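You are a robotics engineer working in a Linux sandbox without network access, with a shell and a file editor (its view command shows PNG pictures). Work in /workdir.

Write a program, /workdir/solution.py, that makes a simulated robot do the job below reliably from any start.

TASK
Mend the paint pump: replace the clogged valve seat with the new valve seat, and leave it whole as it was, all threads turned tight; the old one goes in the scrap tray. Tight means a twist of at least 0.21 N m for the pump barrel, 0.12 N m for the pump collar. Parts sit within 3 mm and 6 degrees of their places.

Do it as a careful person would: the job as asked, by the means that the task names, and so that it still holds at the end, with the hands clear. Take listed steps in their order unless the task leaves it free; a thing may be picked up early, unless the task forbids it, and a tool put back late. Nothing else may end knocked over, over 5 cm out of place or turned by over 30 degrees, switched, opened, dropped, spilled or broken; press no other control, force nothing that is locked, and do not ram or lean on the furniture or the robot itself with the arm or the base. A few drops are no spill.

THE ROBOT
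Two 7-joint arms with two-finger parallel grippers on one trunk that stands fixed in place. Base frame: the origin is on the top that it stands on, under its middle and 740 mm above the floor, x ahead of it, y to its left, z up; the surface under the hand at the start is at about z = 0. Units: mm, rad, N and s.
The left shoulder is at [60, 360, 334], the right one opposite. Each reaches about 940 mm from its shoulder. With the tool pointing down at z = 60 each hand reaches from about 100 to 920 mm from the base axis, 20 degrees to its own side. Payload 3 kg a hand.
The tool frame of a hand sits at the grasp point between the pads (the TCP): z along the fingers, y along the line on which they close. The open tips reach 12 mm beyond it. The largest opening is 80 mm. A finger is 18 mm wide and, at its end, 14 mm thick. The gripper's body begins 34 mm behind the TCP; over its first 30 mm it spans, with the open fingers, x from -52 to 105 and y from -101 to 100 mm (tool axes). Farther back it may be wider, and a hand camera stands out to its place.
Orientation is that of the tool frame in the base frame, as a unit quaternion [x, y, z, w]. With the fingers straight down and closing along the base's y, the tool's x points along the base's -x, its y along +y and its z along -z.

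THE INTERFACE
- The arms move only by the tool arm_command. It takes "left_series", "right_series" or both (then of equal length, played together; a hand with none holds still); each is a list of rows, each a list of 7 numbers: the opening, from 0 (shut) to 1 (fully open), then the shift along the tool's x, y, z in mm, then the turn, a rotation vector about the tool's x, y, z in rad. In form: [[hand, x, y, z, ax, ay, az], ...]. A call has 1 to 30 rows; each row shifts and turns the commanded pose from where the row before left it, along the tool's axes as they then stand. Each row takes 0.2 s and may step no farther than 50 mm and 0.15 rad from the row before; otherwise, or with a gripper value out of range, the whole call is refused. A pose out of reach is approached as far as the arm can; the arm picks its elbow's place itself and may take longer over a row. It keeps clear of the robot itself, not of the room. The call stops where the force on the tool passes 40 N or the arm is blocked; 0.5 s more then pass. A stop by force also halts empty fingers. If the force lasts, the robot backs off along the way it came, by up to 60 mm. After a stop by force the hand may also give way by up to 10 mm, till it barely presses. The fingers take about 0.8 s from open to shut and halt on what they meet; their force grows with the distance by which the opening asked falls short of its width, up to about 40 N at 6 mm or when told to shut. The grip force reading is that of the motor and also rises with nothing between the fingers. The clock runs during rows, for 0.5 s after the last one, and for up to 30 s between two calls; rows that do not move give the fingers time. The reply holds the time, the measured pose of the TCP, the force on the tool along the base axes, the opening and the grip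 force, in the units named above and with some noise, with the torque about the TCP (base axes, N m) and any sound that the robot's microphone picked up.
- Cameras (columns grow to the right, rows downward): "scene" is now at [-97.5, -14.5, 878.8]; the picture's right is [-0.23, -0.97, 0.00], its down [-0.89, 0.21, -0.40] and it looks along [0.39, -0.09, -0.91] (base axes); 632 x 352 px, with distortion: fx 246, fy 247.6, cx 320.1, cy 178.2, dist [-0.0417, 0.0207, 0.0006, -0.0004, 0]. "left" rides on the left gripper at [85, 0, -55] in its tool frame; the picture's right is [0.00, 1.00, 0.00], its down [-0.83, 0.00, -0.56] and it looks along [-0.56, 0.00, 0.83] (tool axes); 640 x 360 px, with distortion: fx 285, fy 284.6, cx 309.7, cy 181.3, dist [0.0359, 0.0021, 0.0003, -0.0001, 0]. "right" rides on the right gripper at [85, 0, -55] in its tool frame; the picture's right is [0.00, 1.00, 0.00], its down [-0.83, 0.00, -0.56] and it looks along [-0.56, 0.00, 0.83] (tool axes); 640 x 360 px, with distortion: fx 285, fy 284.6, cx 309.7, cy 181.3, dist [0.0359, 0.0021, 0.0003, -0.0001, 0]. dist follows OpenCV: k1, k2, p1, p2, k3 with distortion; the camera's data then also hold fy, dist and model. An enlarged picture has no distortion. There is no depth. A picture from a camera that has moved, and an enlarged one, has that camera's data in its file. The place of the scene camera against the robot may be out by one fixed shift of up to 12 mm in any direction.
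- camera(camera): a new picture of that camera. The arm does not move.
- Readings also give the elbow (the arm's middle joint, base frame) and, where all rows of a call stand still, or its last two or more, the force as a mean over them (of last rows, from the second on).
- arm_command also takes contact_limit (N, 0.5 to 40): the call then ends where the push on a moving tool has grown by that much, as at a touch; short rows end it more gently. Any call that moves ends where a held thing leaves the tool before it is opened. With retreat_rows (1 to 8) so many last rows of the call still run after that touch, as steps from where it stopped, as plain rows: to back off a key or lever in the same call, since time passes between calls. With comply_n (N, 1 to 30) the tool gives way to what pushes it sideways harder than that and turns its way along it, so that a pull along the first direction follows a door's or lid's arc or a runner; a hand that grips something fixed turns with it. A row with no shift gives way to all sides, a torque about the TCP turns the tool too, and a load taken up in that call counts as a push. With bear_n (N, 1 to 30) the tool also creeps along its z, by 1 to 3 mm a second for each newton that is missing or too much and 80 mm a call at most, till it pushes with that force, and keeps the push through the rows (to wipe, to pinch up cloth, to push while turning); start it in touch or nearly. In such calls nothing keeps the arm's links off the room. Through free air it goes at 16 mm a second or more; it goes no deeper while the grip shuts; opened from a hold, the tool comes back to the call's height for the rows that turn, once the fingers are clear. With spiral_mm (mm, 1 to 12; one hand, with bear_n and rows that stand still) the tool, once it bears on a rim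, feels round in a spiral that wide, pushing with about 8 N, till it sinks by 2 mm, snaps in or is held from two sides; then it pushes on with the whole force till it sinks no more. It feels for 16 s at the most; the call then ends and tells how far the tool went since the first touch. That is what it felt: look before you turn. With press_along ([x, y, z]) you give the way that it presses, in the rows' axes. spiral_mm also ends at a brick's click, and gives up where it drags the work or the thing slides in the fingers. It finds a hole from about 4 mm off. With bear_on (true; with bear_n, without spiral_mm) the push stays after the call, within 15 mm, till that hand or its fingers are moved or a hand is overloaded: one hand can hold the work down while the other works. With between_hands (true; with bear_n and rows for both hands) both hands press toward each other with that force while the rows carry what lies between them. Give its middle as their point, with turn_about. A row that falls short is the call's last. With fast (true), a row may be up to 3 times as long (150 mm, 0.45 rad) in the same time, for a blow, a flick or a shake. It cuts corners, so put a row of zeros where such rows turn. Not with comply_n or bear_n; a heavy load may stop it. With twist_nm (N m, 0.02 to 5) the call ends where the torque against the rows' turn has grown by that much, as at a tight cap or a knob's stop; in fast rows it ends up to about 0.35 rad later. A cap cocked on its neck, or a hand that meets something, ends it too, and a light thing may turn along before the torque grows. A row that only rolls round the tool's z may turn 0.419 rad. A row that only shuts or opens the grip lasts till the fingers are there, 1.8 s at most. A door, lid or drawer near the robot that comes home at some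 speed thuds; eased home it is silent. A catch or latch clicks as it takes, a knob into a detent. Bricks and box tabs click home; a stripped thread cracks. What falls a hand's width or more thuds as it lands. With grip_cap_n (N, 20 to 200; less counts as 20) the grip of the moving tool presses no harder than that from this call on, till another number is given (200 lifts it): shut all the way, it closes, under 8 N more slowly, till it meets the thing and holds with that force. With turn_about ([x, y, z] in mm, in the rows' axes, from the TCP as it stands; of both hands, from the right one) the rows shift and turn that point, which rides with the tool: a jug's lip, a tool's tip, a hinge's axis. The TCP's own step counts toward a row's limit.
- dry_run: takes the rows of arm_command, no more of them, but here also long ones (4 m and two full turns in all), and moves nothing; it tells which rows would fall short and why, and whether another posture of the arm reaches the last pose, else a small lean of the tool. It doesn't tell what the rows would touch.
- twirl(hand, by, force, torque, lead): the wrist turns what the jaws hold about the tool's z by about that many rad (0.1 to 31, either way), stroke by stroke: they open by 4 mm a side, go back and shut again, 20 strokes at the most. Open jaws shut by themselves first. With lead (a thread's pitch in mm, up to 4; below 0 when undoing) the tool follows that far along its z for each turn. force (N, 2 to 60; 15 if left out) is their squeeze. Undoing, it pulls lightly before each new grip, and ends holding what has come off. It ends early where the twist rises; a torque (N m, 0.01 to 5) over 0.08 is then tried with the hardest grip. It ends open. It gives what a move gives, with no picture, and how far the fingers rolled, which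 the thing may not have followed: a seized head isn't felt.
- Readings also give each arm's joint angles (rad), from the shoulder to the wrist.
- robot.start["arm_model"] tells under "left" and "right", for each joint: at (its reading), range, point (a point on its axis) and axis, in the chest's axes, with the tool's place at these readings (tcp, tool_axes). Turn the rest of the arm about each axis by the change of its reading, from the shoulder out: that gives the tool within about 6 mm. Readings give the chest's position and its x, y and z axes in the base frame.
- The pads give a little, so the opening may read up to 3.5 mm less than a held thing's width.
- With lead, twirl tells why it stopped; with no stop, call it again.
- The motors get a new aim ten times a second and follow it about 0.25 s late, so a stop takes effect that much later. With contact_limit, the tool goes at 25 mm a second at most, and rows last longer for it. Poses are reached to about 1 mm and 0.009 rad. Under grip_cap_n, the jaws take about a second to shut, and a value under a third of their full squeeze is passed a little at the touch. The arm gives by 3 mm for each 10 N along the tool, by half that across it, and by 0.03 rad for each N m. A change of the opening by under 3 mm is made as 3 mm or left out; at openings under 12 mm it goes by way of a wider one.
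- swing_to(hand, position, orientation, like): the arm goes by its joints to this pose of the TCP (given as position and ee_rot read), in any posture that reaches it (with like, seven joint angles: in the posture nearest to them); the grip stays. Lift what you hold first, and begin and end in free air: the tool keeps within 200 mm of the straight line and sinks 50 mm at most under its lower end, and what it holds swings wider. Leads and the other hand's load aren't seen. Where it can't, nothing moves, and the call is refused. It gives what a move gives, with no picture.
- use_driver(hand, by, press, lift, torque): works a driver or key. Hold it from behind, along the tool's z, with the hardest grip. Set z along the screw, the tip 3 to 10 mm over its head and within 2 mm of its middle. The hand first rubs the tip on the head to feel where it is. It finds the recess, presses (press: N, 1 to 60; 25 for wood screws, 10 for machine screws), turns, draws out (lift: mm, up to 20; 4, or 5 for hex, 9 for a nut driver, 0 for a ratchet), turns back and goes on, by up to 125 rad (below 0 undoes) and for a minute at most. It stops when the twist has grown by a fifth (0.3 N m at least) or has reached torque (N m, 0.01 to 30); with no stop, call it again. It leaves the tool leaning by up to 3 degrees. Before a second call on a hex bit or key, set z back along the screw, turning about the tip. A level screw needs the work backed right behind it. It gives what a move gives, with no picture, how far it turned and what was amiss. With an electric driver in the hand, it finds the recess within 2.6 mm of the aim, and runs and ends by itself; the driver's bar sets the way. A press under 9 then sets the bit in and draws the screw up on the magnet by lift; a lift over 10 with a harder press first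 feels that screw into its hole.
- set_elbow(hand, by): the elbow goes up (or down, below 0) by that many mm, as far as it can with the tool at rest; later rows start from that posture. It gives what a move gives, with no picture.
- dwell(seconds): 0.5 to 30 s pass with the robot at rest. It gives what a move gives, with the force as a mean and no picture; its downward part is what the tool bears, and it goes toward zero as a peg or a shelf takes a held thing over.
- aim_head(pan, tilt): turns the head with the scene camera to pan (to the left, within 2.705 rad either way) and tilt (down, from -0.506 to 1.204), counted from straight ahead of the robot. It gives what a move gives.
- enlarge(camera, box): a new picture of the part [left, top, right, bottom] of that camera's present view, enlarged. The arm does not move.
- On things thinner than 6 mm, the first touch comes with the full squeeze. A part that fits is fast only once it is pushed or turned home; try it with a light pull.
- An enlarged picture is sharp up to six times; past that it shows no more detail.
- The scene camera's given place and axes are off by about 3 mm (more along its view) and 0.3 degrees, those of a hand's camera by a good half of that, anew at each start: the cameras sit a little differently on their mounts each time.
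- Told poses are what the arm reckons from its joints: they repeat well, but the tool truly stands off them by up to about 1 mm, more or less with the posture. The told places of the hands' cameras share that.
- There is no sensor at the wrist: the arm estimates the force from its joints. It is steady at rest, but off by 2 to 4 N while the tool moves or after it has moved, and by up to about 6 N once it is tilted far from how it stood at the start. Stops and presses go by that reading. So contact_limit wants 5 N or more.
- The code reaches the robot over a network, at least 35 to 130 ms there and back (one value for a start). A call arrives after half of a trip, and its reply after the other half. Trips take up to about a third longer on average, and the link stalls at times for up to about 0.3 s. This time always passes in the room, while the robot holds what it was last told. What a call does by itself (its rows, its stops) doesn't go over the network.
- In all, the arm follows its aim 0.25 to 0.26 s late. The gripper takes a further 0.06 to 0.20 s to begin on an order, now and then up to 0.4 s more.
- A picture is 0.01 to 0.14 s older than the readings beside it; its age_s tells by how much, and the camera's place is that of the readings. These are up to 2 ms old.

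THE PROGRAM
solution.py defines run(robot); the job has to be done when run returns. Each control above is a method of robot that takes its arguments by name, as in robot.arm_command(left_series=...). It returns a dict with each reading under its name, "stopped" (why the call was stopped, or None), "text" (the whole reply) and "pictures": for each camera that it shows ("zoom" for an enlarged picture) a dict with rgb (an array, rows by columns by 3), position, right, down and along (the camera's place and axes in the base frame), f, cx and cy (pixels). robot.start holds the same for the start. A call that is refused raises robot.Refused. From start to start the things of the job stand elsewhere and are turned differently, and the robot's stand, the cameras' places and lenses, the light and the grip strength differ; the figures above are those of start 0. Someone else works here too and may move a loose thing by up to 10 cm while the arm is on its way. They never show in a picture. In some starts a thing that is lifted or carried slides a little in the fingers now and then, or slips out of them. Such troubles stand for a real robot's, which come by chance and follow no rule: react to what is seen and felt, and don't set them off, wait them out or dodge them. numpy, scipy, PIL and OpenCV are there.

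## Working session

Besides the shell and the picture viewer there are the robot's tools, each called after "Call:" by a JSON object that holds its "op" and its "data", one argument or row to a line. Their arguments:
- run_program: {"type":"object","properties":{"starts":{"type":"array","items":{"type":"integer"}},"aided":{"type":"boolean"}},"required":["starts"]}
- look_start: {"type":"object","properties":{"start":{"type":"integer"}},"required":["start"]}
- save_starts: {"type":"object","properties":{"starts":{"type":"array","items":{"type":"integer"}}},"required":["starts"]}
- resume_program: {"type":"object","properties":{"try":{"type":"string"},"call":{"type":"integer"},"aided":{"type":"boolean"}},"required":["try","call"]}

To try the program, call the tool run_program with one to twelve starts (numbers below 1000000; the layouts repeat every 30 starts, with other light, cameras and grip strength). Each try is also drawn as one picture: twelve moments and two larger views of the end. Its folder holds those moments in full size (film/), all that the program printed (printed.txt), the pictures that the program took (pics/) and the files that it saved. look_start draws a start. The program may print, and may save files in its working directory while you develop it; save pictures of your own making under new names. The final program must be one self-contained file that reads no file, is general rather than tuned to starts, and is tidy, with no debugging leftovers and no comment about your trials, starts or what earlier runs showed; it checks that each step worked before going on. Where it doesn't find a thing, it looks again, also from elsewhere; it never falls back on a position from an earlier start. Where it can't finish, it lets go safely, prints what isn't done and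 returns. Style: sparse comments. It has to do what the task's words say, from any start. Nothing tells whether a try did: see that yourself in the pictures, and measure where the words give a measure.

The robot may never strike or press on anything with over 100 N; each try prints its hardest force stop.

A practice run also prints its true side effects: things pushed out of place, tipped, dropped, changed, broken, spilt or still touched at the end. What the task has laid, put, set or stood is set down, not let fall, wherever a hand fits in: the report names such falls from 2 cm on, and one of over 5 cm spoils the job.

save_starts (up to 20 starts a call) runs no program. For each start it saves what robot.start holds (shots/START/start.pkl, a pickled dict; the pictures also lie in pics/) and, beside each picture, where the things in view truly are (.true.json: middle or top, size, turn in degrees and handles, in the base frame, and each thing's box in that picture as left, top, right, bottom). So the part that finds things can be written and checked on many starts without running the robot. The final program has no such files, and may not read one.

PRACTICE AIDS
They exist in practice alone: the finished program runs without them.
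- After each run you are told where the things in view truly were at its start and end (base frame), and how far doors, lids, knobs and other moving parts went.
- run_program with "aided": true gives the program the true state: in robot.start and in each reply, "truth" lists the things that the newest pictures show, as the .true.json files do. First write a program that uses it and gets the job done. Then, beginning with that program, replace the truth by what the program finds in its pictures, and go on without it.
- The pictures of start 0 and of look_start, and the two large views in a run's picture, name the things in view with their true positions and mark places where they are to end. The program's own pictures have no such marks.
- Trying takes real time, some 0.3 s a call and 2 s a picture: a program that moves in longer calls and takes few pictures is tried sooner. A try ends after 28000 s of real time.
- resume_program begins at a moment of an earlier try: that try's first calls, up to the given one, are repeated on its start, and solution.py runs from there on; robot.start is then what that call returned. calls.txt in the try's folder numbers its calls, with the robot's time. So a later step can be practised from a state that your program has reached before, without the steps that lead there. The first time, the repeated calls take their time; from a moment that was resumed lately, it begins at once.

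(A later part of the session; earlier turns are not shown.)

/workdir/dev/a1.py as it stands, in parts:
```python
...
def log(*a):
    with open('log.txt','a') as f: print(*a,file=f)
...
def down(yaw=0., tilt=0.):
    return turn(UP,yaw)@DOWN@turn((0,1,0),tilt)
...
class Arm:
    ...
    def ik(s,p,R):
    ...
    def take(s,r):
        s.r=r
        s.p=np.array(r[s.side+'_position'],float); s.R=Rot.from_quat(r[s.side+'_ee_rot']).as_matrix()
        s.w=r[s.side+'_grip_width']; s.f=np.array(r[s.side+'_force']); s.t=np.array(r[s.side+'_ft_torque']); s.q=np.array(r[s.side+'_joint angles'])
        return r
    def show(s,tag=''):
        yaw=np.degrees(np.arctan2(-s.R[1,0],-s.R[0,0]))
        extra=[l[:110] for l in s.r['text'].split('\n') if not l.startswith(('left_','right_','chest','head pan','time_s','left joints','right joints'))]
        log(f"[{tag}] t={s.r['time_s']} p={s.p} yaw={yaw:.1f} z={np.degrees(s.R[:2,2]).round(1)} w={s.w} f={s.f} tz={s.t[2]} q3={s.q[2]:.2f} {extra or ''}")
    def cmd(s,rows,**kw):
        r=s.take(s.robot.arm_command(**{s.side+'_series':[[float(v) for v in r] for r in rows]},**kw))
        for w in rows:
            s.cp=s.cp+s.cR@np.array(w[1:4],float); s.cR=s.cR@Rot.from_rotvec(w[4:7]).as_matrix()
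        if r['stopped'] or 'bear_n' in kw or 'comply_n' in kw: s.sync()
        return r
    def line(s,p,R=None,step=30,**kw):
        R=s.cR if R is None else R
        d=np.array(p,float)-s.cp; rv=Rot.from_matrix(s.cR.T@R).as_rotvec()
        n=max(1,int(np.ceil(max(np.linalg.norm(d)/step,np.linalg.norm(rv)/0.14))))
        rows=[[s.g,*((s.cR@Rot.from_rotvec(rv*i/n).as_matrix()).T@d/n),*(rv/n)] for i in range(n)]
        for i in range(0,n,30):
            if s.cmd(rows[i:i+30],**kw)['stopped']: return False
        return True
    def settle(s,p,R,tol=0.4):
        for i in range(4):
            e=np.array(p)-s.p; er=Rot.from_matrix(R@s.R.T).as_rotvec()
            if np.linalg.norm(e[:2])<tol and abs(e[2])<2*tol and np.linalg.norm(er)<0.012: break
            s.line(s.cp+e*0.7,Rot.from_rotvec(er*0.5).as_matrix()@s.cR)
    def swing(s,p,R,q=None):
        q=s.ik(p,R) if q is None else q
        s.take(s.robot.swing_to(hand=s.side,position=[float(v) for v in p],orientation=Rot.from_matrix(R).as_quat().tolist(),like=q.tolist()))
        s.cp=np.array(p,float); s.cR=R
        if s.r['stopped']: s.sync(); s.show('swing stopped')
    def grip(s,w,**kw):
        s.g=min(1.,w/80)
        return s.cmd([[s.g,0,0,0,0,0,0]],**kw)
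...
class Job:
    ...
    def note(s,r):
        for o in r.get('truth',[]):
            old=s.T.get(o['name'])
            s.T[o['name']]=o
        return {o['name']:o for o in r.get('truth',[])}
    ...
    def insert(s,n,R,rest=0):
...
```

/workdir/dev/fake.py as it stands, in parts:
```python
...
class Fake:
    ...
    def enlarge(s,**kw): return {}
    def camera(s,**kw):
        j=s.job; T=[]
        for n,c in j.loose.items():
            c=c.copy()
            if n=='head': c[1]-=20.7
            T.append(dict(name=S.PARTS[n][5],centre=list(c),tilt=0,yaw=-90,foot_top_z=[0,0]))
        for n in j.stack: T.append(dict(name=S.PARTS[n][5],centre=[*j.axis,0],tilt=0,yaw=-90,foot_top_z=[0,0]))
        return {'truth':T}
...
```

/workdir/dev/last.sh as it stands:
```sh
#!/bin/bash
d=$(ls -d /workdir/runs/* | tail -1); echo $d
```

```bash
cd /workdir; sed -E "s/\['stopped in row ([0-9]+) \(right hand\): (.{30}).*/STOP\1 \2/" runs/013_start0/log.txt | cut -c1-150 | grep -v "held" | sed -n '1,200p' | awk 'NR<=22 || NR>=38'; grep -E "twirl" runs/013_start*/log.txt | cut -c120-330; cat runs/013_start7/log.txt | cut -c1-150
```

```text
new [ 371. -109.    0.] 22.0
tray (np.float64(17.968871125850725), array([204.56, -77.25,   4.  ]))
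spot head (np.float64(2.9528024488034035), array([194.12, 190.  ,   0.  ]))
[grip head] t=11.8 p=[349.9  99.5 271.7] yaw=90.2 z=[ 0.2 -0.2] w=29.4 f=[0.2 1.1 0.5] tz=-0.01 q3=0.39 
[lifted] t=13.2 p=[349.7 100.4 306.2] yaw=90.2 z=[ 0.2 -0.2] w=29.4 f=[0.1 0.9 0. ] tz=-0.15 q3=0.39 ['heard: pop']
[parked head dz=0.1] t=19.8 p=[194.3 190.4  16.1] yaw=104.7 z=[0.2 0. ] w=29.4 f=[-0.1  0.4  0.8] tz=-0.05 q3=0.03 STOP6 the force on the tool changed
spot collar (np.float64(-1.9112292257043464), array([350., -50.,   0.]))
[unscrew] t=37.0 p=[350.1  99.4 237.2] yaw=-131.3 z=[ 0.2 -0.2] w=42.8 f=[ 0.4 -0.7  0.6] tz=-0.21 q3=0.31 
[unscrew] t=46.4 p=[349.9  99.7 236.9] yaw=-131.1 z=[-0.3  0. ] w=43.1 f=[-0.7  0.9  1.3] tz=0.07 q3=0.23 
[unscrew] t=55.8 p=[349.9  99.4 237.1] yaw=-131.0 z=[-0.1 -0. ] w=41.9 f=[-0.3  0.4  0.3] tz=0.05 q3=0.26 
[unscrew] t=65.1 p=[350.   99.5 236.8] yaw=-131.0 z=[ 0.  -0.1] w=43.4 f=[-0.4  0.3 -0.4] tz=-0.17 q3=0.27 
[pull] t=66.1 p=[349.9  99.4 236.9] yaw=-131.1 z=[ 0.  -0.1] w=43.4 f=[ 0.4  2.  -8.2] tz=-0.13 q3=0.27 
[unscrew] t=76.1 p=[350.   99.8 238.4] yaw=-130.9 z=[0.1 0. ] w=42.5 f=[-0.1  0.6  0.3] tz=-0.15 q3=0.28 
[pull] t=77.3 p=[350.1  99.8 241.8] yaw=-131.1 z=[0.1 0. ] w=42.5 f=[ 0.  -0.1 -0.4] tz=-0.16 q3=0.28 
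[lifted] t=79.2 p=[349.7 100.  294.1] yaw=-131.1 z=[0. 0.] w=42.5 f=[ 0.9  0.2 -1.2] tz=-0.08 q3=0.28 
[parked collar dz=0.7] t=87.8 p=[349.6 -50.2  14.7] yaw=90.3 z=[-0.1 -0.1] w=42.8 f=[ 0.2  0.3 -0.5] tz=0.0 q3=0.02 STOP6 the force on the tool change
spot plunger (np.float64(1.6328458663958365), array([220.1,  25. ,   0. ]))
[grip plunger] t=97.5 p=[350.1  99.9 255.2] yaw=90.2 z=[-0.2 -0. ] w=11.2 f=[ 0.3  0.7 -0.1] tz=0.03 q3=0.12 
[lifted] t=98.9 p=[349.8  99.7 287.1] yaw=90.2 z=[-0.2 -0. ] w=11.2 f=[ 0.3 -0.1 -0.2] tz=-0.22 q3=0.12 
[parked plunger dz=0.3] t=105.3 p=[220.4  25.5  51.3] yaw=59.7 z=[ 0.2 -0.1] w=11.2 f=[-0.1 -0.1  0.7] tz=0.05 q3=0.02 STOP5 the force on the tool cha
spot barrel (np.float64(3.7240848368781485), array([425. , -29.9,   0. ]))
[unscrew] t=121.9 p=[349.6  99.5 207.1] yaw=-130.9 z=[-0.2 -0.2] w=38.4 f=[-1.4 -2.4  0.8] tz=-0.17 q3=0.29 
[lifted] t=218.8 p=[350.1  99.8 187. ] yaw=89.8 z=[-0.  -0.2] w=14.3 f=[ 0.4  0.7 -1.4] tz=-0.04 q3=-0.02 
[parked poppet dz=2.3] t=222.8 p=[350.3 152.2 143.8] yaw=89.8 z=[-0.  -0.2] w=14.3 f=[0.9 0.8 0.1] tz=0.04 q3=0.01 STOP5 the force on the tool changed
[grip old] t=232.4 p=[350.5  99.4 160.6] yaw=89.8 z=[ 0.2 -0. ] w=17.4 f=[-0.7  1.4 -0.1] tz=-0.07 q3=0.01 
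[lifted] t=233.7 p=[350.7 100.1 181.2] yaw=89.8 z=[0. 0.] w=17.4 f=[0.  0.4 0. ] tz=-0.16 q3=0.01 
[parked old dz=0.3] t=240.2 p=[205.1 -77.4  28.8] yaw=89.8 z=[ 0.1 -0.1] w=17.4 f=[0.  1.2 0.7] tz=0.07 q3=-0.01 STOP5 the force on the tool changed 
[grip new] t=247.7 p=[ 370.8 -109.    24. ] yaw=89.8 z=[-0.  -0.2] w=17.4 f=[0.3 1.1 0.9] tz=-0.1 q3=0.01 
   in hand ([350.0, 99.0, 155.0], 0, 55.0) [349.9  99.7 171.1]
[inserted new dz=1.2] t=257.2 p=[350.1 100.3 161.7] yaw=89.8 z=[-0.  -0.2] w=17.1 f=[0.2 0.9 2.2] tz=0.07 q3=0.02 STOP9 the force on the tool changed 
   now new ([350.0, 100.0, 146.0], 0, 55.0)
[grip poppet] t=264.8 p=[349.7 151.7 141.4] yaw=89.8 z=[0.  0.2] w=14.3 f=[-0.1  0.   0. ] tz=0.12 q3=0.05 
   in hand ([350.0, 102.0, 169.0], 0, -90.0) [350.1 100.  177.8]
[inserted poppet dz=3.8] t=273.6 p=[350.  100.6 173.3] yaw=90.0 z=[-0.1 -0.2] w=14.3 f=[-1.   0.6  0.5] tz=0.09 q3=0.06 STOP7 the force on the tool ch
   now poppet ([350.0, 101.0, 159.0], 0, -83.0)
[grip cage] t=281.6 p=[398.5  82.3 142.6] yaw=160.0 z=[ 0.1 -0.2] w=24.8 f=[-0.9  0.5  0.1] tz=-0.02 q3=0.04 
   in hand ([350.0, 99.0, 190.0], 1, -90.0) [350.1 100.1 191.4]
[inserted cage dz=-2.5] t=294.6 p=[350.1 100.8 165.5] yaw=89.8 z=[ 0.2 -0.1] w=24.5 f=[-1.2 -0.2  5.1] tz=0.06 q3=0.01 
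   now cage ([351.0, 100.0, 165.0], 0, -90.0)
[grip spring] t=303.1 p=[301.1  82.1 145.9] yaw=20.2 z=[ 0.2 -0.1] w=19.8 f=[-0.5  0.2  0.8] tz=0.04 q3=0.01 
   in hand ([350.0, 100.0, 201.0], 0, -90.0) [350.   99.7 208.3]
[inserted spring dz=-2.3] t=311.6 p=[350.4 100.2 195.7] yaw=90.0 z=[0.  0.2] w=19.8 f=[ 0.1 -0.1  2.9] tz=0.08 q3=0.07 
   now spring ([350.0, 100.0, 189.0], 0, -90.0)
[grip barrel] t=319.0 p=[424.8 -30.1  72.6] yaw=90.0 z=[0.  0.2] w=38.4 f=[-0.4  1.1  0.6] tz=-0.02 q3=-0.01 
   in hand ([350.0, 101.0, 253.0], 0, -156.0) [350.1 100.3 279.1]
[over stack] t=328.1 p=[350.3 100.3 226.6] yaw=90.0 z=[0.  0.2] w=38.4 f=[0.4 0.5 0.7] tz=0.0 q3=0.18 STOP15 the force on the tool changed 
[inserted barrel dz=0.8] t=330.8 p=[349.9  99.3 213.8] yaw=90.0 z=[0.  0.2] w=38.4 f=[-0.5 -1.   0.4] tz=0.04 q3=0.18 STOP10 the force on the tool cha
[back] t=333.3 p=[350.4  99.7 212.9] yaw=-132.0 z=[0.1 0. ] w=38.1 f=[ 2.6  0.2 -2. ] tz=-0.38 q3=0.40 
[screw] t=339.7 p=[351.7  98.9 211.1] yaw=-23.0 z=[ 0.2 -0. ] w=38.1 f=[ 5.3  1.9 -2.6] tz=-0.05 q3=0.12 
   now barrel ([351.0, 100.0, 186.0], 0, 46.0)
[screw] t=351.5 p=[351.8  99.5 209.2] yaw=-23.7 z=[-0.  -0.2] w=38.4 f=[ 4.3 -2.5  0.9] tz=0.01 q3=0.19 
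   now barrel ([351.0, 100.0, 183.0], 0, 154.0)
[screw] t=364.7 p=[351.7 100.1 208.2] yaw=48.4 z=[0.1 0. ] w=37.5 f=[1.6 1.8 0.3] tz=-0.03 q3=0.34 STOP12 the torque grew by the amount 
   now barrel ([351.0, 100.0, 182.0], 0, -27.0)
[twirl] t=398.9 p=[351.2 100.2 201.5] yaw=106.0 z=[-0.1  0.5] w=58.6 f=[-0.3  0.5  0.3] tz=0.03 q3=0.49 ['fingers rolled: 6.004', 'strokes: 4']
   now barrel ([351.0, 100.0, 179.0], 0, -11.0)
[grip plunger] t=408.7 p=[219.9  24.9  50.9] yaw=60.1 z=[0.1 0.1] w=11.2 f=[0.4 1.4 1.5] tz=0.15 q3=0.04 
   in hand ([350.0, 101.0, 258.0], 0, -92.0) [349.8 100.  276.8]
[inserted plunger dz=-0.1] t=418.9 p=[350.5  99.9 254.9] yaw=89.8 z=[-0.  -0.2] w=11.2 f=[0.7 2.1 2. ] tz=0.1 q3=-0.07 STOP18 the force on the tool ch
   now plunger ([351.0, 100.0, 236.0], 0, -92.0)
[grip collar] t=428.3 p=[350.  -50.2  13.6] yaw=89.8 z=[ 0.1 -0.1] w=42.8 f=[-0.4  0.7  0.9] tz=0.21 q3=0.01 
   in hand ([350.0, 101.0, 279.0], 0, -39.0) [350.3 100.1 284.7]
[over rod] t=438.9 p=[349.9  99.8 243.7] yaw=89.9 z=[ 0.2 -0.3] w=42.8 f=[1.1 1.5 0.6] tz=-0.04 q3=0.12 
[inserted collar dz=5.4] t=440.7 p=[351.1  99.5 237.4] yaw=89.9 z=[ 0.2 -0.2] w=42.8 f=[2.  0.5 0.8] tz=-0.03 q3=0.12 STOP6 the force on the tool chan
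[back] t=442.8 p=[351.4 100.2 238.7] yaw=-131.1 z=[0.1 0.4] w=42.8 f=[4.3 4.1 2. ] tz=0.03 q3=0.29 
[screw] t=447.2 p=[350.9  99.9 236.3] yaw=-23.0 z=[-0.  -0.2] w=42.5 f=[2.8 1.4 3.3] tz=-0.06 q3=0.12 
   now collar ([351.0, 100.0, 231.0], 0, -153.0)
[screw] t=462.4 p=[351.3  99.8 236.6] yaw=-23.2 z=[ 0.1 -0.2] w=42.5 f=[4.1 1.4 2.2] tz=0.0 q3=0.22 
   now collar ([351.0, 100.0, 229.0], 0, -44.0)
[screw] t=478.2 p=[351.6  99.7 236.4] yaw=-23.8 z=[-0.  -0.1] w=43.1 f=[4.7 0.6 1.2] tz=0.02 q3=0.28 
   now collar ([351.0, 100.0, 227.0], 0, 63.0)
[screw] t=490.0 p=[351.1  99.8 237.8] yaw=142.6 z=[0.1 0.2] w=41.9 f=[1.2 1.2 0.3] tz=0.04 q3=0.49 STOP6 the torque grew by the amount 
   now collar ([351.0, 100.0, 226.0], 0, -23.0)
[twirl] t=524.1 p=[351.1  99.6 233.8] yaw=105.8 z=[-0.1  0.1] w=64.8 f=[ 0.8  1.2 -0.3] tz=-0.11 q3=0.50 ['fingers rolled: 6.004', 'strokes: 4']
   now collar ([351.0, 100.0, 223.0], 0, -6.0)
[grip head] t=535.8 p=[194.7 189.7  16.1] yaw=104.8 z=[-0.3 -0. ] w=29.4 f=[0.1 2.2 0.6] tz=0.02 q3=0.04 
   in hand ([351.0, 81.0, 286.0], 0, -90.0) [351.  100.3 287.5]
[inserted head dz=-0.6] t=548.2 p=[351.2 100.5 271.4] yaw=90.0 z=[0.3 0.5] w=29.4 f=[ 0.6 -0.4 13.4] tz=-0.24 q3=-0.06 ['heard: snap']
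   now head ([351.0, 80.0, 269.0], 1, -90.0)
 q3=0.49 ['fingers rolled: 6.004', 'strokes: 4']
1 q3=0.50 ['fingers rolled: 6.004', 'strokes: 4']
3=0.04 ['fingers rolled: 1.117', 'strokes: 3', 'stopped: the twist at the wrist rose to the torque asked for']
0.18 ['fingers rolled: 1.501', 'strokes: 3', 'stopped: the twist at the wrist rose to the torque asked for']
3 q3=0.41 ['fingers rolled: 6.004', 'strokes: 4']
new [446. -45.   0.] 18.858407346410207
tray (np.float64(22.0), array([ 358., -174.,    4.]))
spot head (np.float64(1.905604897606807), array([176.13, 196.59,   0.  ]))
[grip head] t=14.0 p=[350.2 150.2 271.5] yaw=90.2 z=[ 0.  -0.2] w=29.3 f=[0.5 0.5 0.6] tz=0.17 q3=0.09 
[lifted] t=15.4 p=[350. 150. 306.] yaw=90.2 z=[ 0.  -0.2] w=29.3 f=[ 0.2  0.4 -0.4] tz=0.09 q3=0.10 ['heard: pop']
```

```bash
cd /workdir
grep -n "105.3\|106\.\|107\." runs/013_start0/calls.txt | head; cd dev; cat > e9.py <<'EOF'
def run(robot):
    j=Job(robot); a=j.a; l=j.l; a.g=a.w/80; ax=np.array([350,99.5])
    a.line(a.cp+UP*250); a.swing(np.r_[ax,260],down(np.pi/2)); a.grip(58)
    for phi in (90,75,60,45):
        phi=np.radians(phi); R=down(phi+np.pi,-1.05); p=np.r_[ax+58*np.array([np.cos(phi),np.sin(phi)]),140]
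        q=l.ik(p,R); log(phi,q)
        if q is not None: break
    l.grip(50); l.swing(p+UP*80-R[:,2]*60,R); l.line(p+UP*8); l.show('left')
    l.cmd([[l.g,0,0,0,0,0,0]]*8,bear_n=15,bear_on=True,press_along=(R.T@-UP).tolist()); l.show('bear')
    a.line(np.r_[ax,209]); a.settle(np.r_[ax,209],down(np.pi/2)); a.grip(0); a.show('grip')
    robot.enlarge(camera='scene',box=[180,90,340,200])
    def look():
        r=robot.camera(camera='right'); T=j.note(r); log('     ',[(n,T[n]['centre'],T[n]['yaw']) for n in ('pump barrel','paint tub') if n in T])
    for d,n in ((-0.05,8),(0.05,26)):
        for k in range(n):
            a.cmd([[0,0,0,0,0,0,d]]+[[0]*7]*3); a.show('t')
            if k%4==3: look()
    l.take(a.r); l.show('left')
EOF
(sed '/^def run(robot)/,$d' a1.py; cat e9.py) > ../solution.py
```

```text
61:61 105.3 s arm_command
62:62 106.3 s arm_command
63:63 107.3 s arm_command
```

Call:
{"op": "resume_program", "data": {
  "try": "013_start0",
  "call": 63,
  "aided": true
}}

```text
start 0: the program ran to its end; ended at 173 s after 52 calls; force stops 0; side effects: pump tub is still touched; pump barrel is still touched; picture: runs/014_start0/film.png
truly, at the start (base frame, mm): valve seat middle [371.0, -109.0, 10.0], turned 58.0 degrees; pump barrel middle [350.0, 100.0, 178.0], turned -90.0 degrees; pump collar middle [350.0, 100.0, 222.0], turned -90.0 degrees; pump head middle [350.0, 79.0, 270.0], turned -90.0 degrees; pump scrap top [188.0, -114.0, 4.0], turned -144.0 degrees; leaflet middle [615.0, 11.0, 133.0], turned -88.0 degrees; paint tub middle [350.0, 100.0, 72.0], turned -90.0 degrees
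truly, at the end (base frame, mm): valve seat middle [371.0, -109.0, 10.0], turned 58.0 degrees; pump plunger middle [221.0, 26.0, 32.0], turned -121.0 degrees; pump barrel middle [350.0, 100.0, 178.0], turned -90.0 degrees; pump collar middle [350.0, -49.0, 8.0], turned -39.0 degrees; pump head middle [199.0, 171.0, 14.0], turned -75.0 degrees; pump scrap top [188.0, -114.0, 4.0], turned -144.0 degrees; paint tub middle [350.0, 100.0, 72.0], turned -90.0 degrees; leaflet middle [615.0, 11.0, 133.0], turned -88.0 degrees; scrap tray middle [188.0, -114.0, 14.0], turned -144.0 degrees
```

```bash
cd /workdir; d=$(dev/last.sh); cut -c1-230 $d/log.txt | sed -E 's/ z=\[[^]]*\]//; s/q3=[-0-9.]*//; s/w=38.[0-9]//' | sed -E "s/\[.the force[^]]*\]//"
```

```text
1.5707963267948966 [ 0.24 -0.05  0.    2.87  1.62  1.   -2.77]
[left] t=118.5 p=[349.7 157.  148.1] yaw=-90.3 w=49.9 f=[-0.4  0.4 -0.2] tz=-0.11  
[bear] t=120.7 p=[350.9 157.5 138.6] yaw=-89.9 w=49.9 f=[-1.9  0.5 15. ] tz=-0.08  
[grip] t=123.5 p=[349.9  99.2 209. ] yaw=90.2  f=[ 0.5  1.  -0.1] tz=-0.18  
[t] t=125.0 p=[350.   99.1 209. ] yaw=91.9  f=[-0.3  0.9  0.1] tz=-0.43  
[t] t=126.4 p=[350.   99.1 209. ] yaw=94.9  f=[ 0.3  1.4 -0.6] tz=-0.5  
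[t] t=127.8 p=[350.   99.2 209. ] yaw=98.0  f=[-0.3  0.2  0.3] tz=-0.26  
[t] t=129.3 p=[350.   99.2 209.1] yaw=100.9  f=[ 0.2  0.7 -0.1] tz=-0.23  
      [('pump barrel', [350.0, 100.0, 178.0], -79.0), ('paint tub', [350.0, 100.0, 72.0], -90.0)]
[t] t=130.8 p=[350.1  99.2 209.1] yaw=103.8  f=[-0.4  0.7  0.7] tz=-0.04  
[t] t=132.2 p=[350.1  99.2 209.1] yaw=106.7  f=[-0.2  1.3 -0.7] tz=-0.17  
[t] t=133.6 p=[350.1  99.2 209.1] yaw=110.0  f=[0.4 0.2 0.5] tz=-0.26  
[t] t=135.0 p=[350.1  99.2 209.2] yaw=112.4  f=[-0.1  1.2  0.6] tz=-0.13  
      [('pump barrel', [350.0, 100.0, 178.0], -68.0), ('paint tub', [350.0, 100.0, 72.0], -90.0)]
[t] t=136.6 p=[350.1  99.2 209.1] yaw=110.3  f=[-0.6  0.9 -0.4] tz=0.12  
[t] t=138.0 p=[350.1  99.2 209.1] yaw=107.5  f=[0.3 1.7 0.3] tz=0.2  
[t] t=139.5 p=[350.1  99.2 209.1] yaw=104.8  f=[-0.2  0.8 -0.1] tz=0.21  
[t] t=140.9 p=[350.   99.2 209.1] yaw=101.9  f=[0.1 0.1 0.1] tz=0.3  
      [('pump barrel', [350.0, 100.0, 178.0], -78.0), ('paint tub', [350.0, 100.0, 72.0], -90.0)]
[t] t=142.4 p=[350.   99.2 209.1] yaw=99.4  f=[0.6 0.6 0.8] tz=0.24  
[t] t=143.8 p=[350.   99.2 209. ] yaw=96.2  f=[0.8 1.1 0.2] tz=0.14  
[t] t=145.2 p=[350.   99.2 209. ] yaw=93.5  f=[ 1.2  1.6 -1.1] tz=0.16  
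[t] t=146.7 p=[349.9  99.2 209. ] yaw=90.6  f=[0.2 0.5 0.4] tz=0.24  
      [('pump barrel', [350.0, 100.0, 178.0], -89.0), ('paint tub', [350.0, 100.0, 72.0], -90.0)]
[t] t=148.2 p=[349.9  99.2 209. ] yaw=88.1  f=[1.  0.6 0.9] tz=0.46  
[t] t=149.6 p=[349.9  99.2 209. ] yaw=85.1  f=[0.2 1.2 0.1] tz=0.27  
[t] t=151.0 p=[349.9  99.2 209. ] yaw=82.1 w=37.8 f=[-0.3 -0.1 -0.2] tz=0.21  
[t] t=152.4 p=[349.9  99.2 209. ] yaw=78.9 w=37.5 f=[-0.6  0.5 -0.4] tz=-0.08  
      [('pump barrel', [350.0, 100.0, 178.0], -90.0), ('paint tub', [350.0, 100.0, 72.0], -90.0)]
[t] t=154.0 p=[349.8  99.1 209. ] yaw=76.1 w=37.2 f=[-0.3  0.1  0.6] tz=0.13  
[t] t=155.4 p=[349.8  99.3 209. ] yaw=74.5 w=37.2 f=[ 0.7  1.4 -0.6] tz=0.95  
[t] t=156.8 p=[349.8  99.3 209. ] yaw=71.4 w=37.5 f=[ 0.2  0.6 -0.4] tz=0.85  
[t] t=158.2 p=[349.8  99.3 209. ] yaw=68.4 w=37.8 f=[ 1.5  1.  -0.1] tz=0.65  
      [('pump barrel', [350.0, 100.0, 178.0], -90.0), ('paint tub', [350.0, 100.0, 72.0], -90.0)]
[t] t=159.7 p=[349.8  99.3 209. ] yaw=65.5  f=[1.  0.7 0.4] tz=0.78  
[t] t=161.2 p=[349.8  99.3 209. ] yaw=62.5  f=[ 0.4  1.  -0.6] tz=0.59  
[t] t=162.6 p=[349.7  99.3 209. ] yaw=59.5  f=[ 0.4  0.8 -0.8] tz=0.55  
[t] t=164.0 p=[349.7  99.3 209. ] yaw=56.5  f=[0.1 0.6 0.2] tz=0.34  
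      [('pump barrel', [350.0, 100.0, 178.0], -90.0), ('paint tub', [350.0, 100.0, 72.0], -90.0)]
[t] t=165.5 p=[349.7  99.3 209. ] yaw=53.6  f=[ 0.6  0.  -0.3] tz=0.24  
[t] t=166.9 p=[349.6  99.3 209. ] yaw=50.6 w=37.8 f=[ 1.   0.6 -0.1] tz=0.25  
[t] t=168.4 p=[349.6  99.3 209. ] yaw=47.3 w=37.5 f=[-0.1  0.9  1.3] tz=0.07  
[t] t=169.8 p=[349.6  99.3 209. ] yaw=45.5 w=37.2 f=[ 1.5 -0.1  1.5] tz=0.59  
      [('pump barrel', [350.0, 100.0, 178.0], -90.0), ('paint tub', [350.0, 100.0, 72.0], -90.0)]
[t] t=171.3 p=[349.1  99.1 208.9] yaw=43.1 w=37.2 f=[-0.7 -0.7 -0.3] tz=0.91  
[t] t=172.7 p=[349.6  99.6 208.9] yaw=40.0 w=37.5 f=[1.2 1.1 0.6] tz=0.87  
[left] t=172.7 p=[350.8 157.5 138.6] yaw=-89.9 w=49.9 f=[-1.8  0.6 15.1] tz=-0.1  
```

```bash
cd /workdir; ls; ls dev; wc dev/a1.py; nproc; free -g
```

```text
dev
pics
runs
shots
solution.py
start0
a1.py
e1.py
e2.py
e3.py
e4.py
e5.py
e6.py
e7.py
e8.py
e9.py
fake.py
kin.py
last.sh
lib0.py
mont.py
  302  1010 17087 dev/a1.py
2
               total        used        free      shared  buff/cache   available
Mem:               3           0           3           0           0           3
Swap:              0           0           0
```

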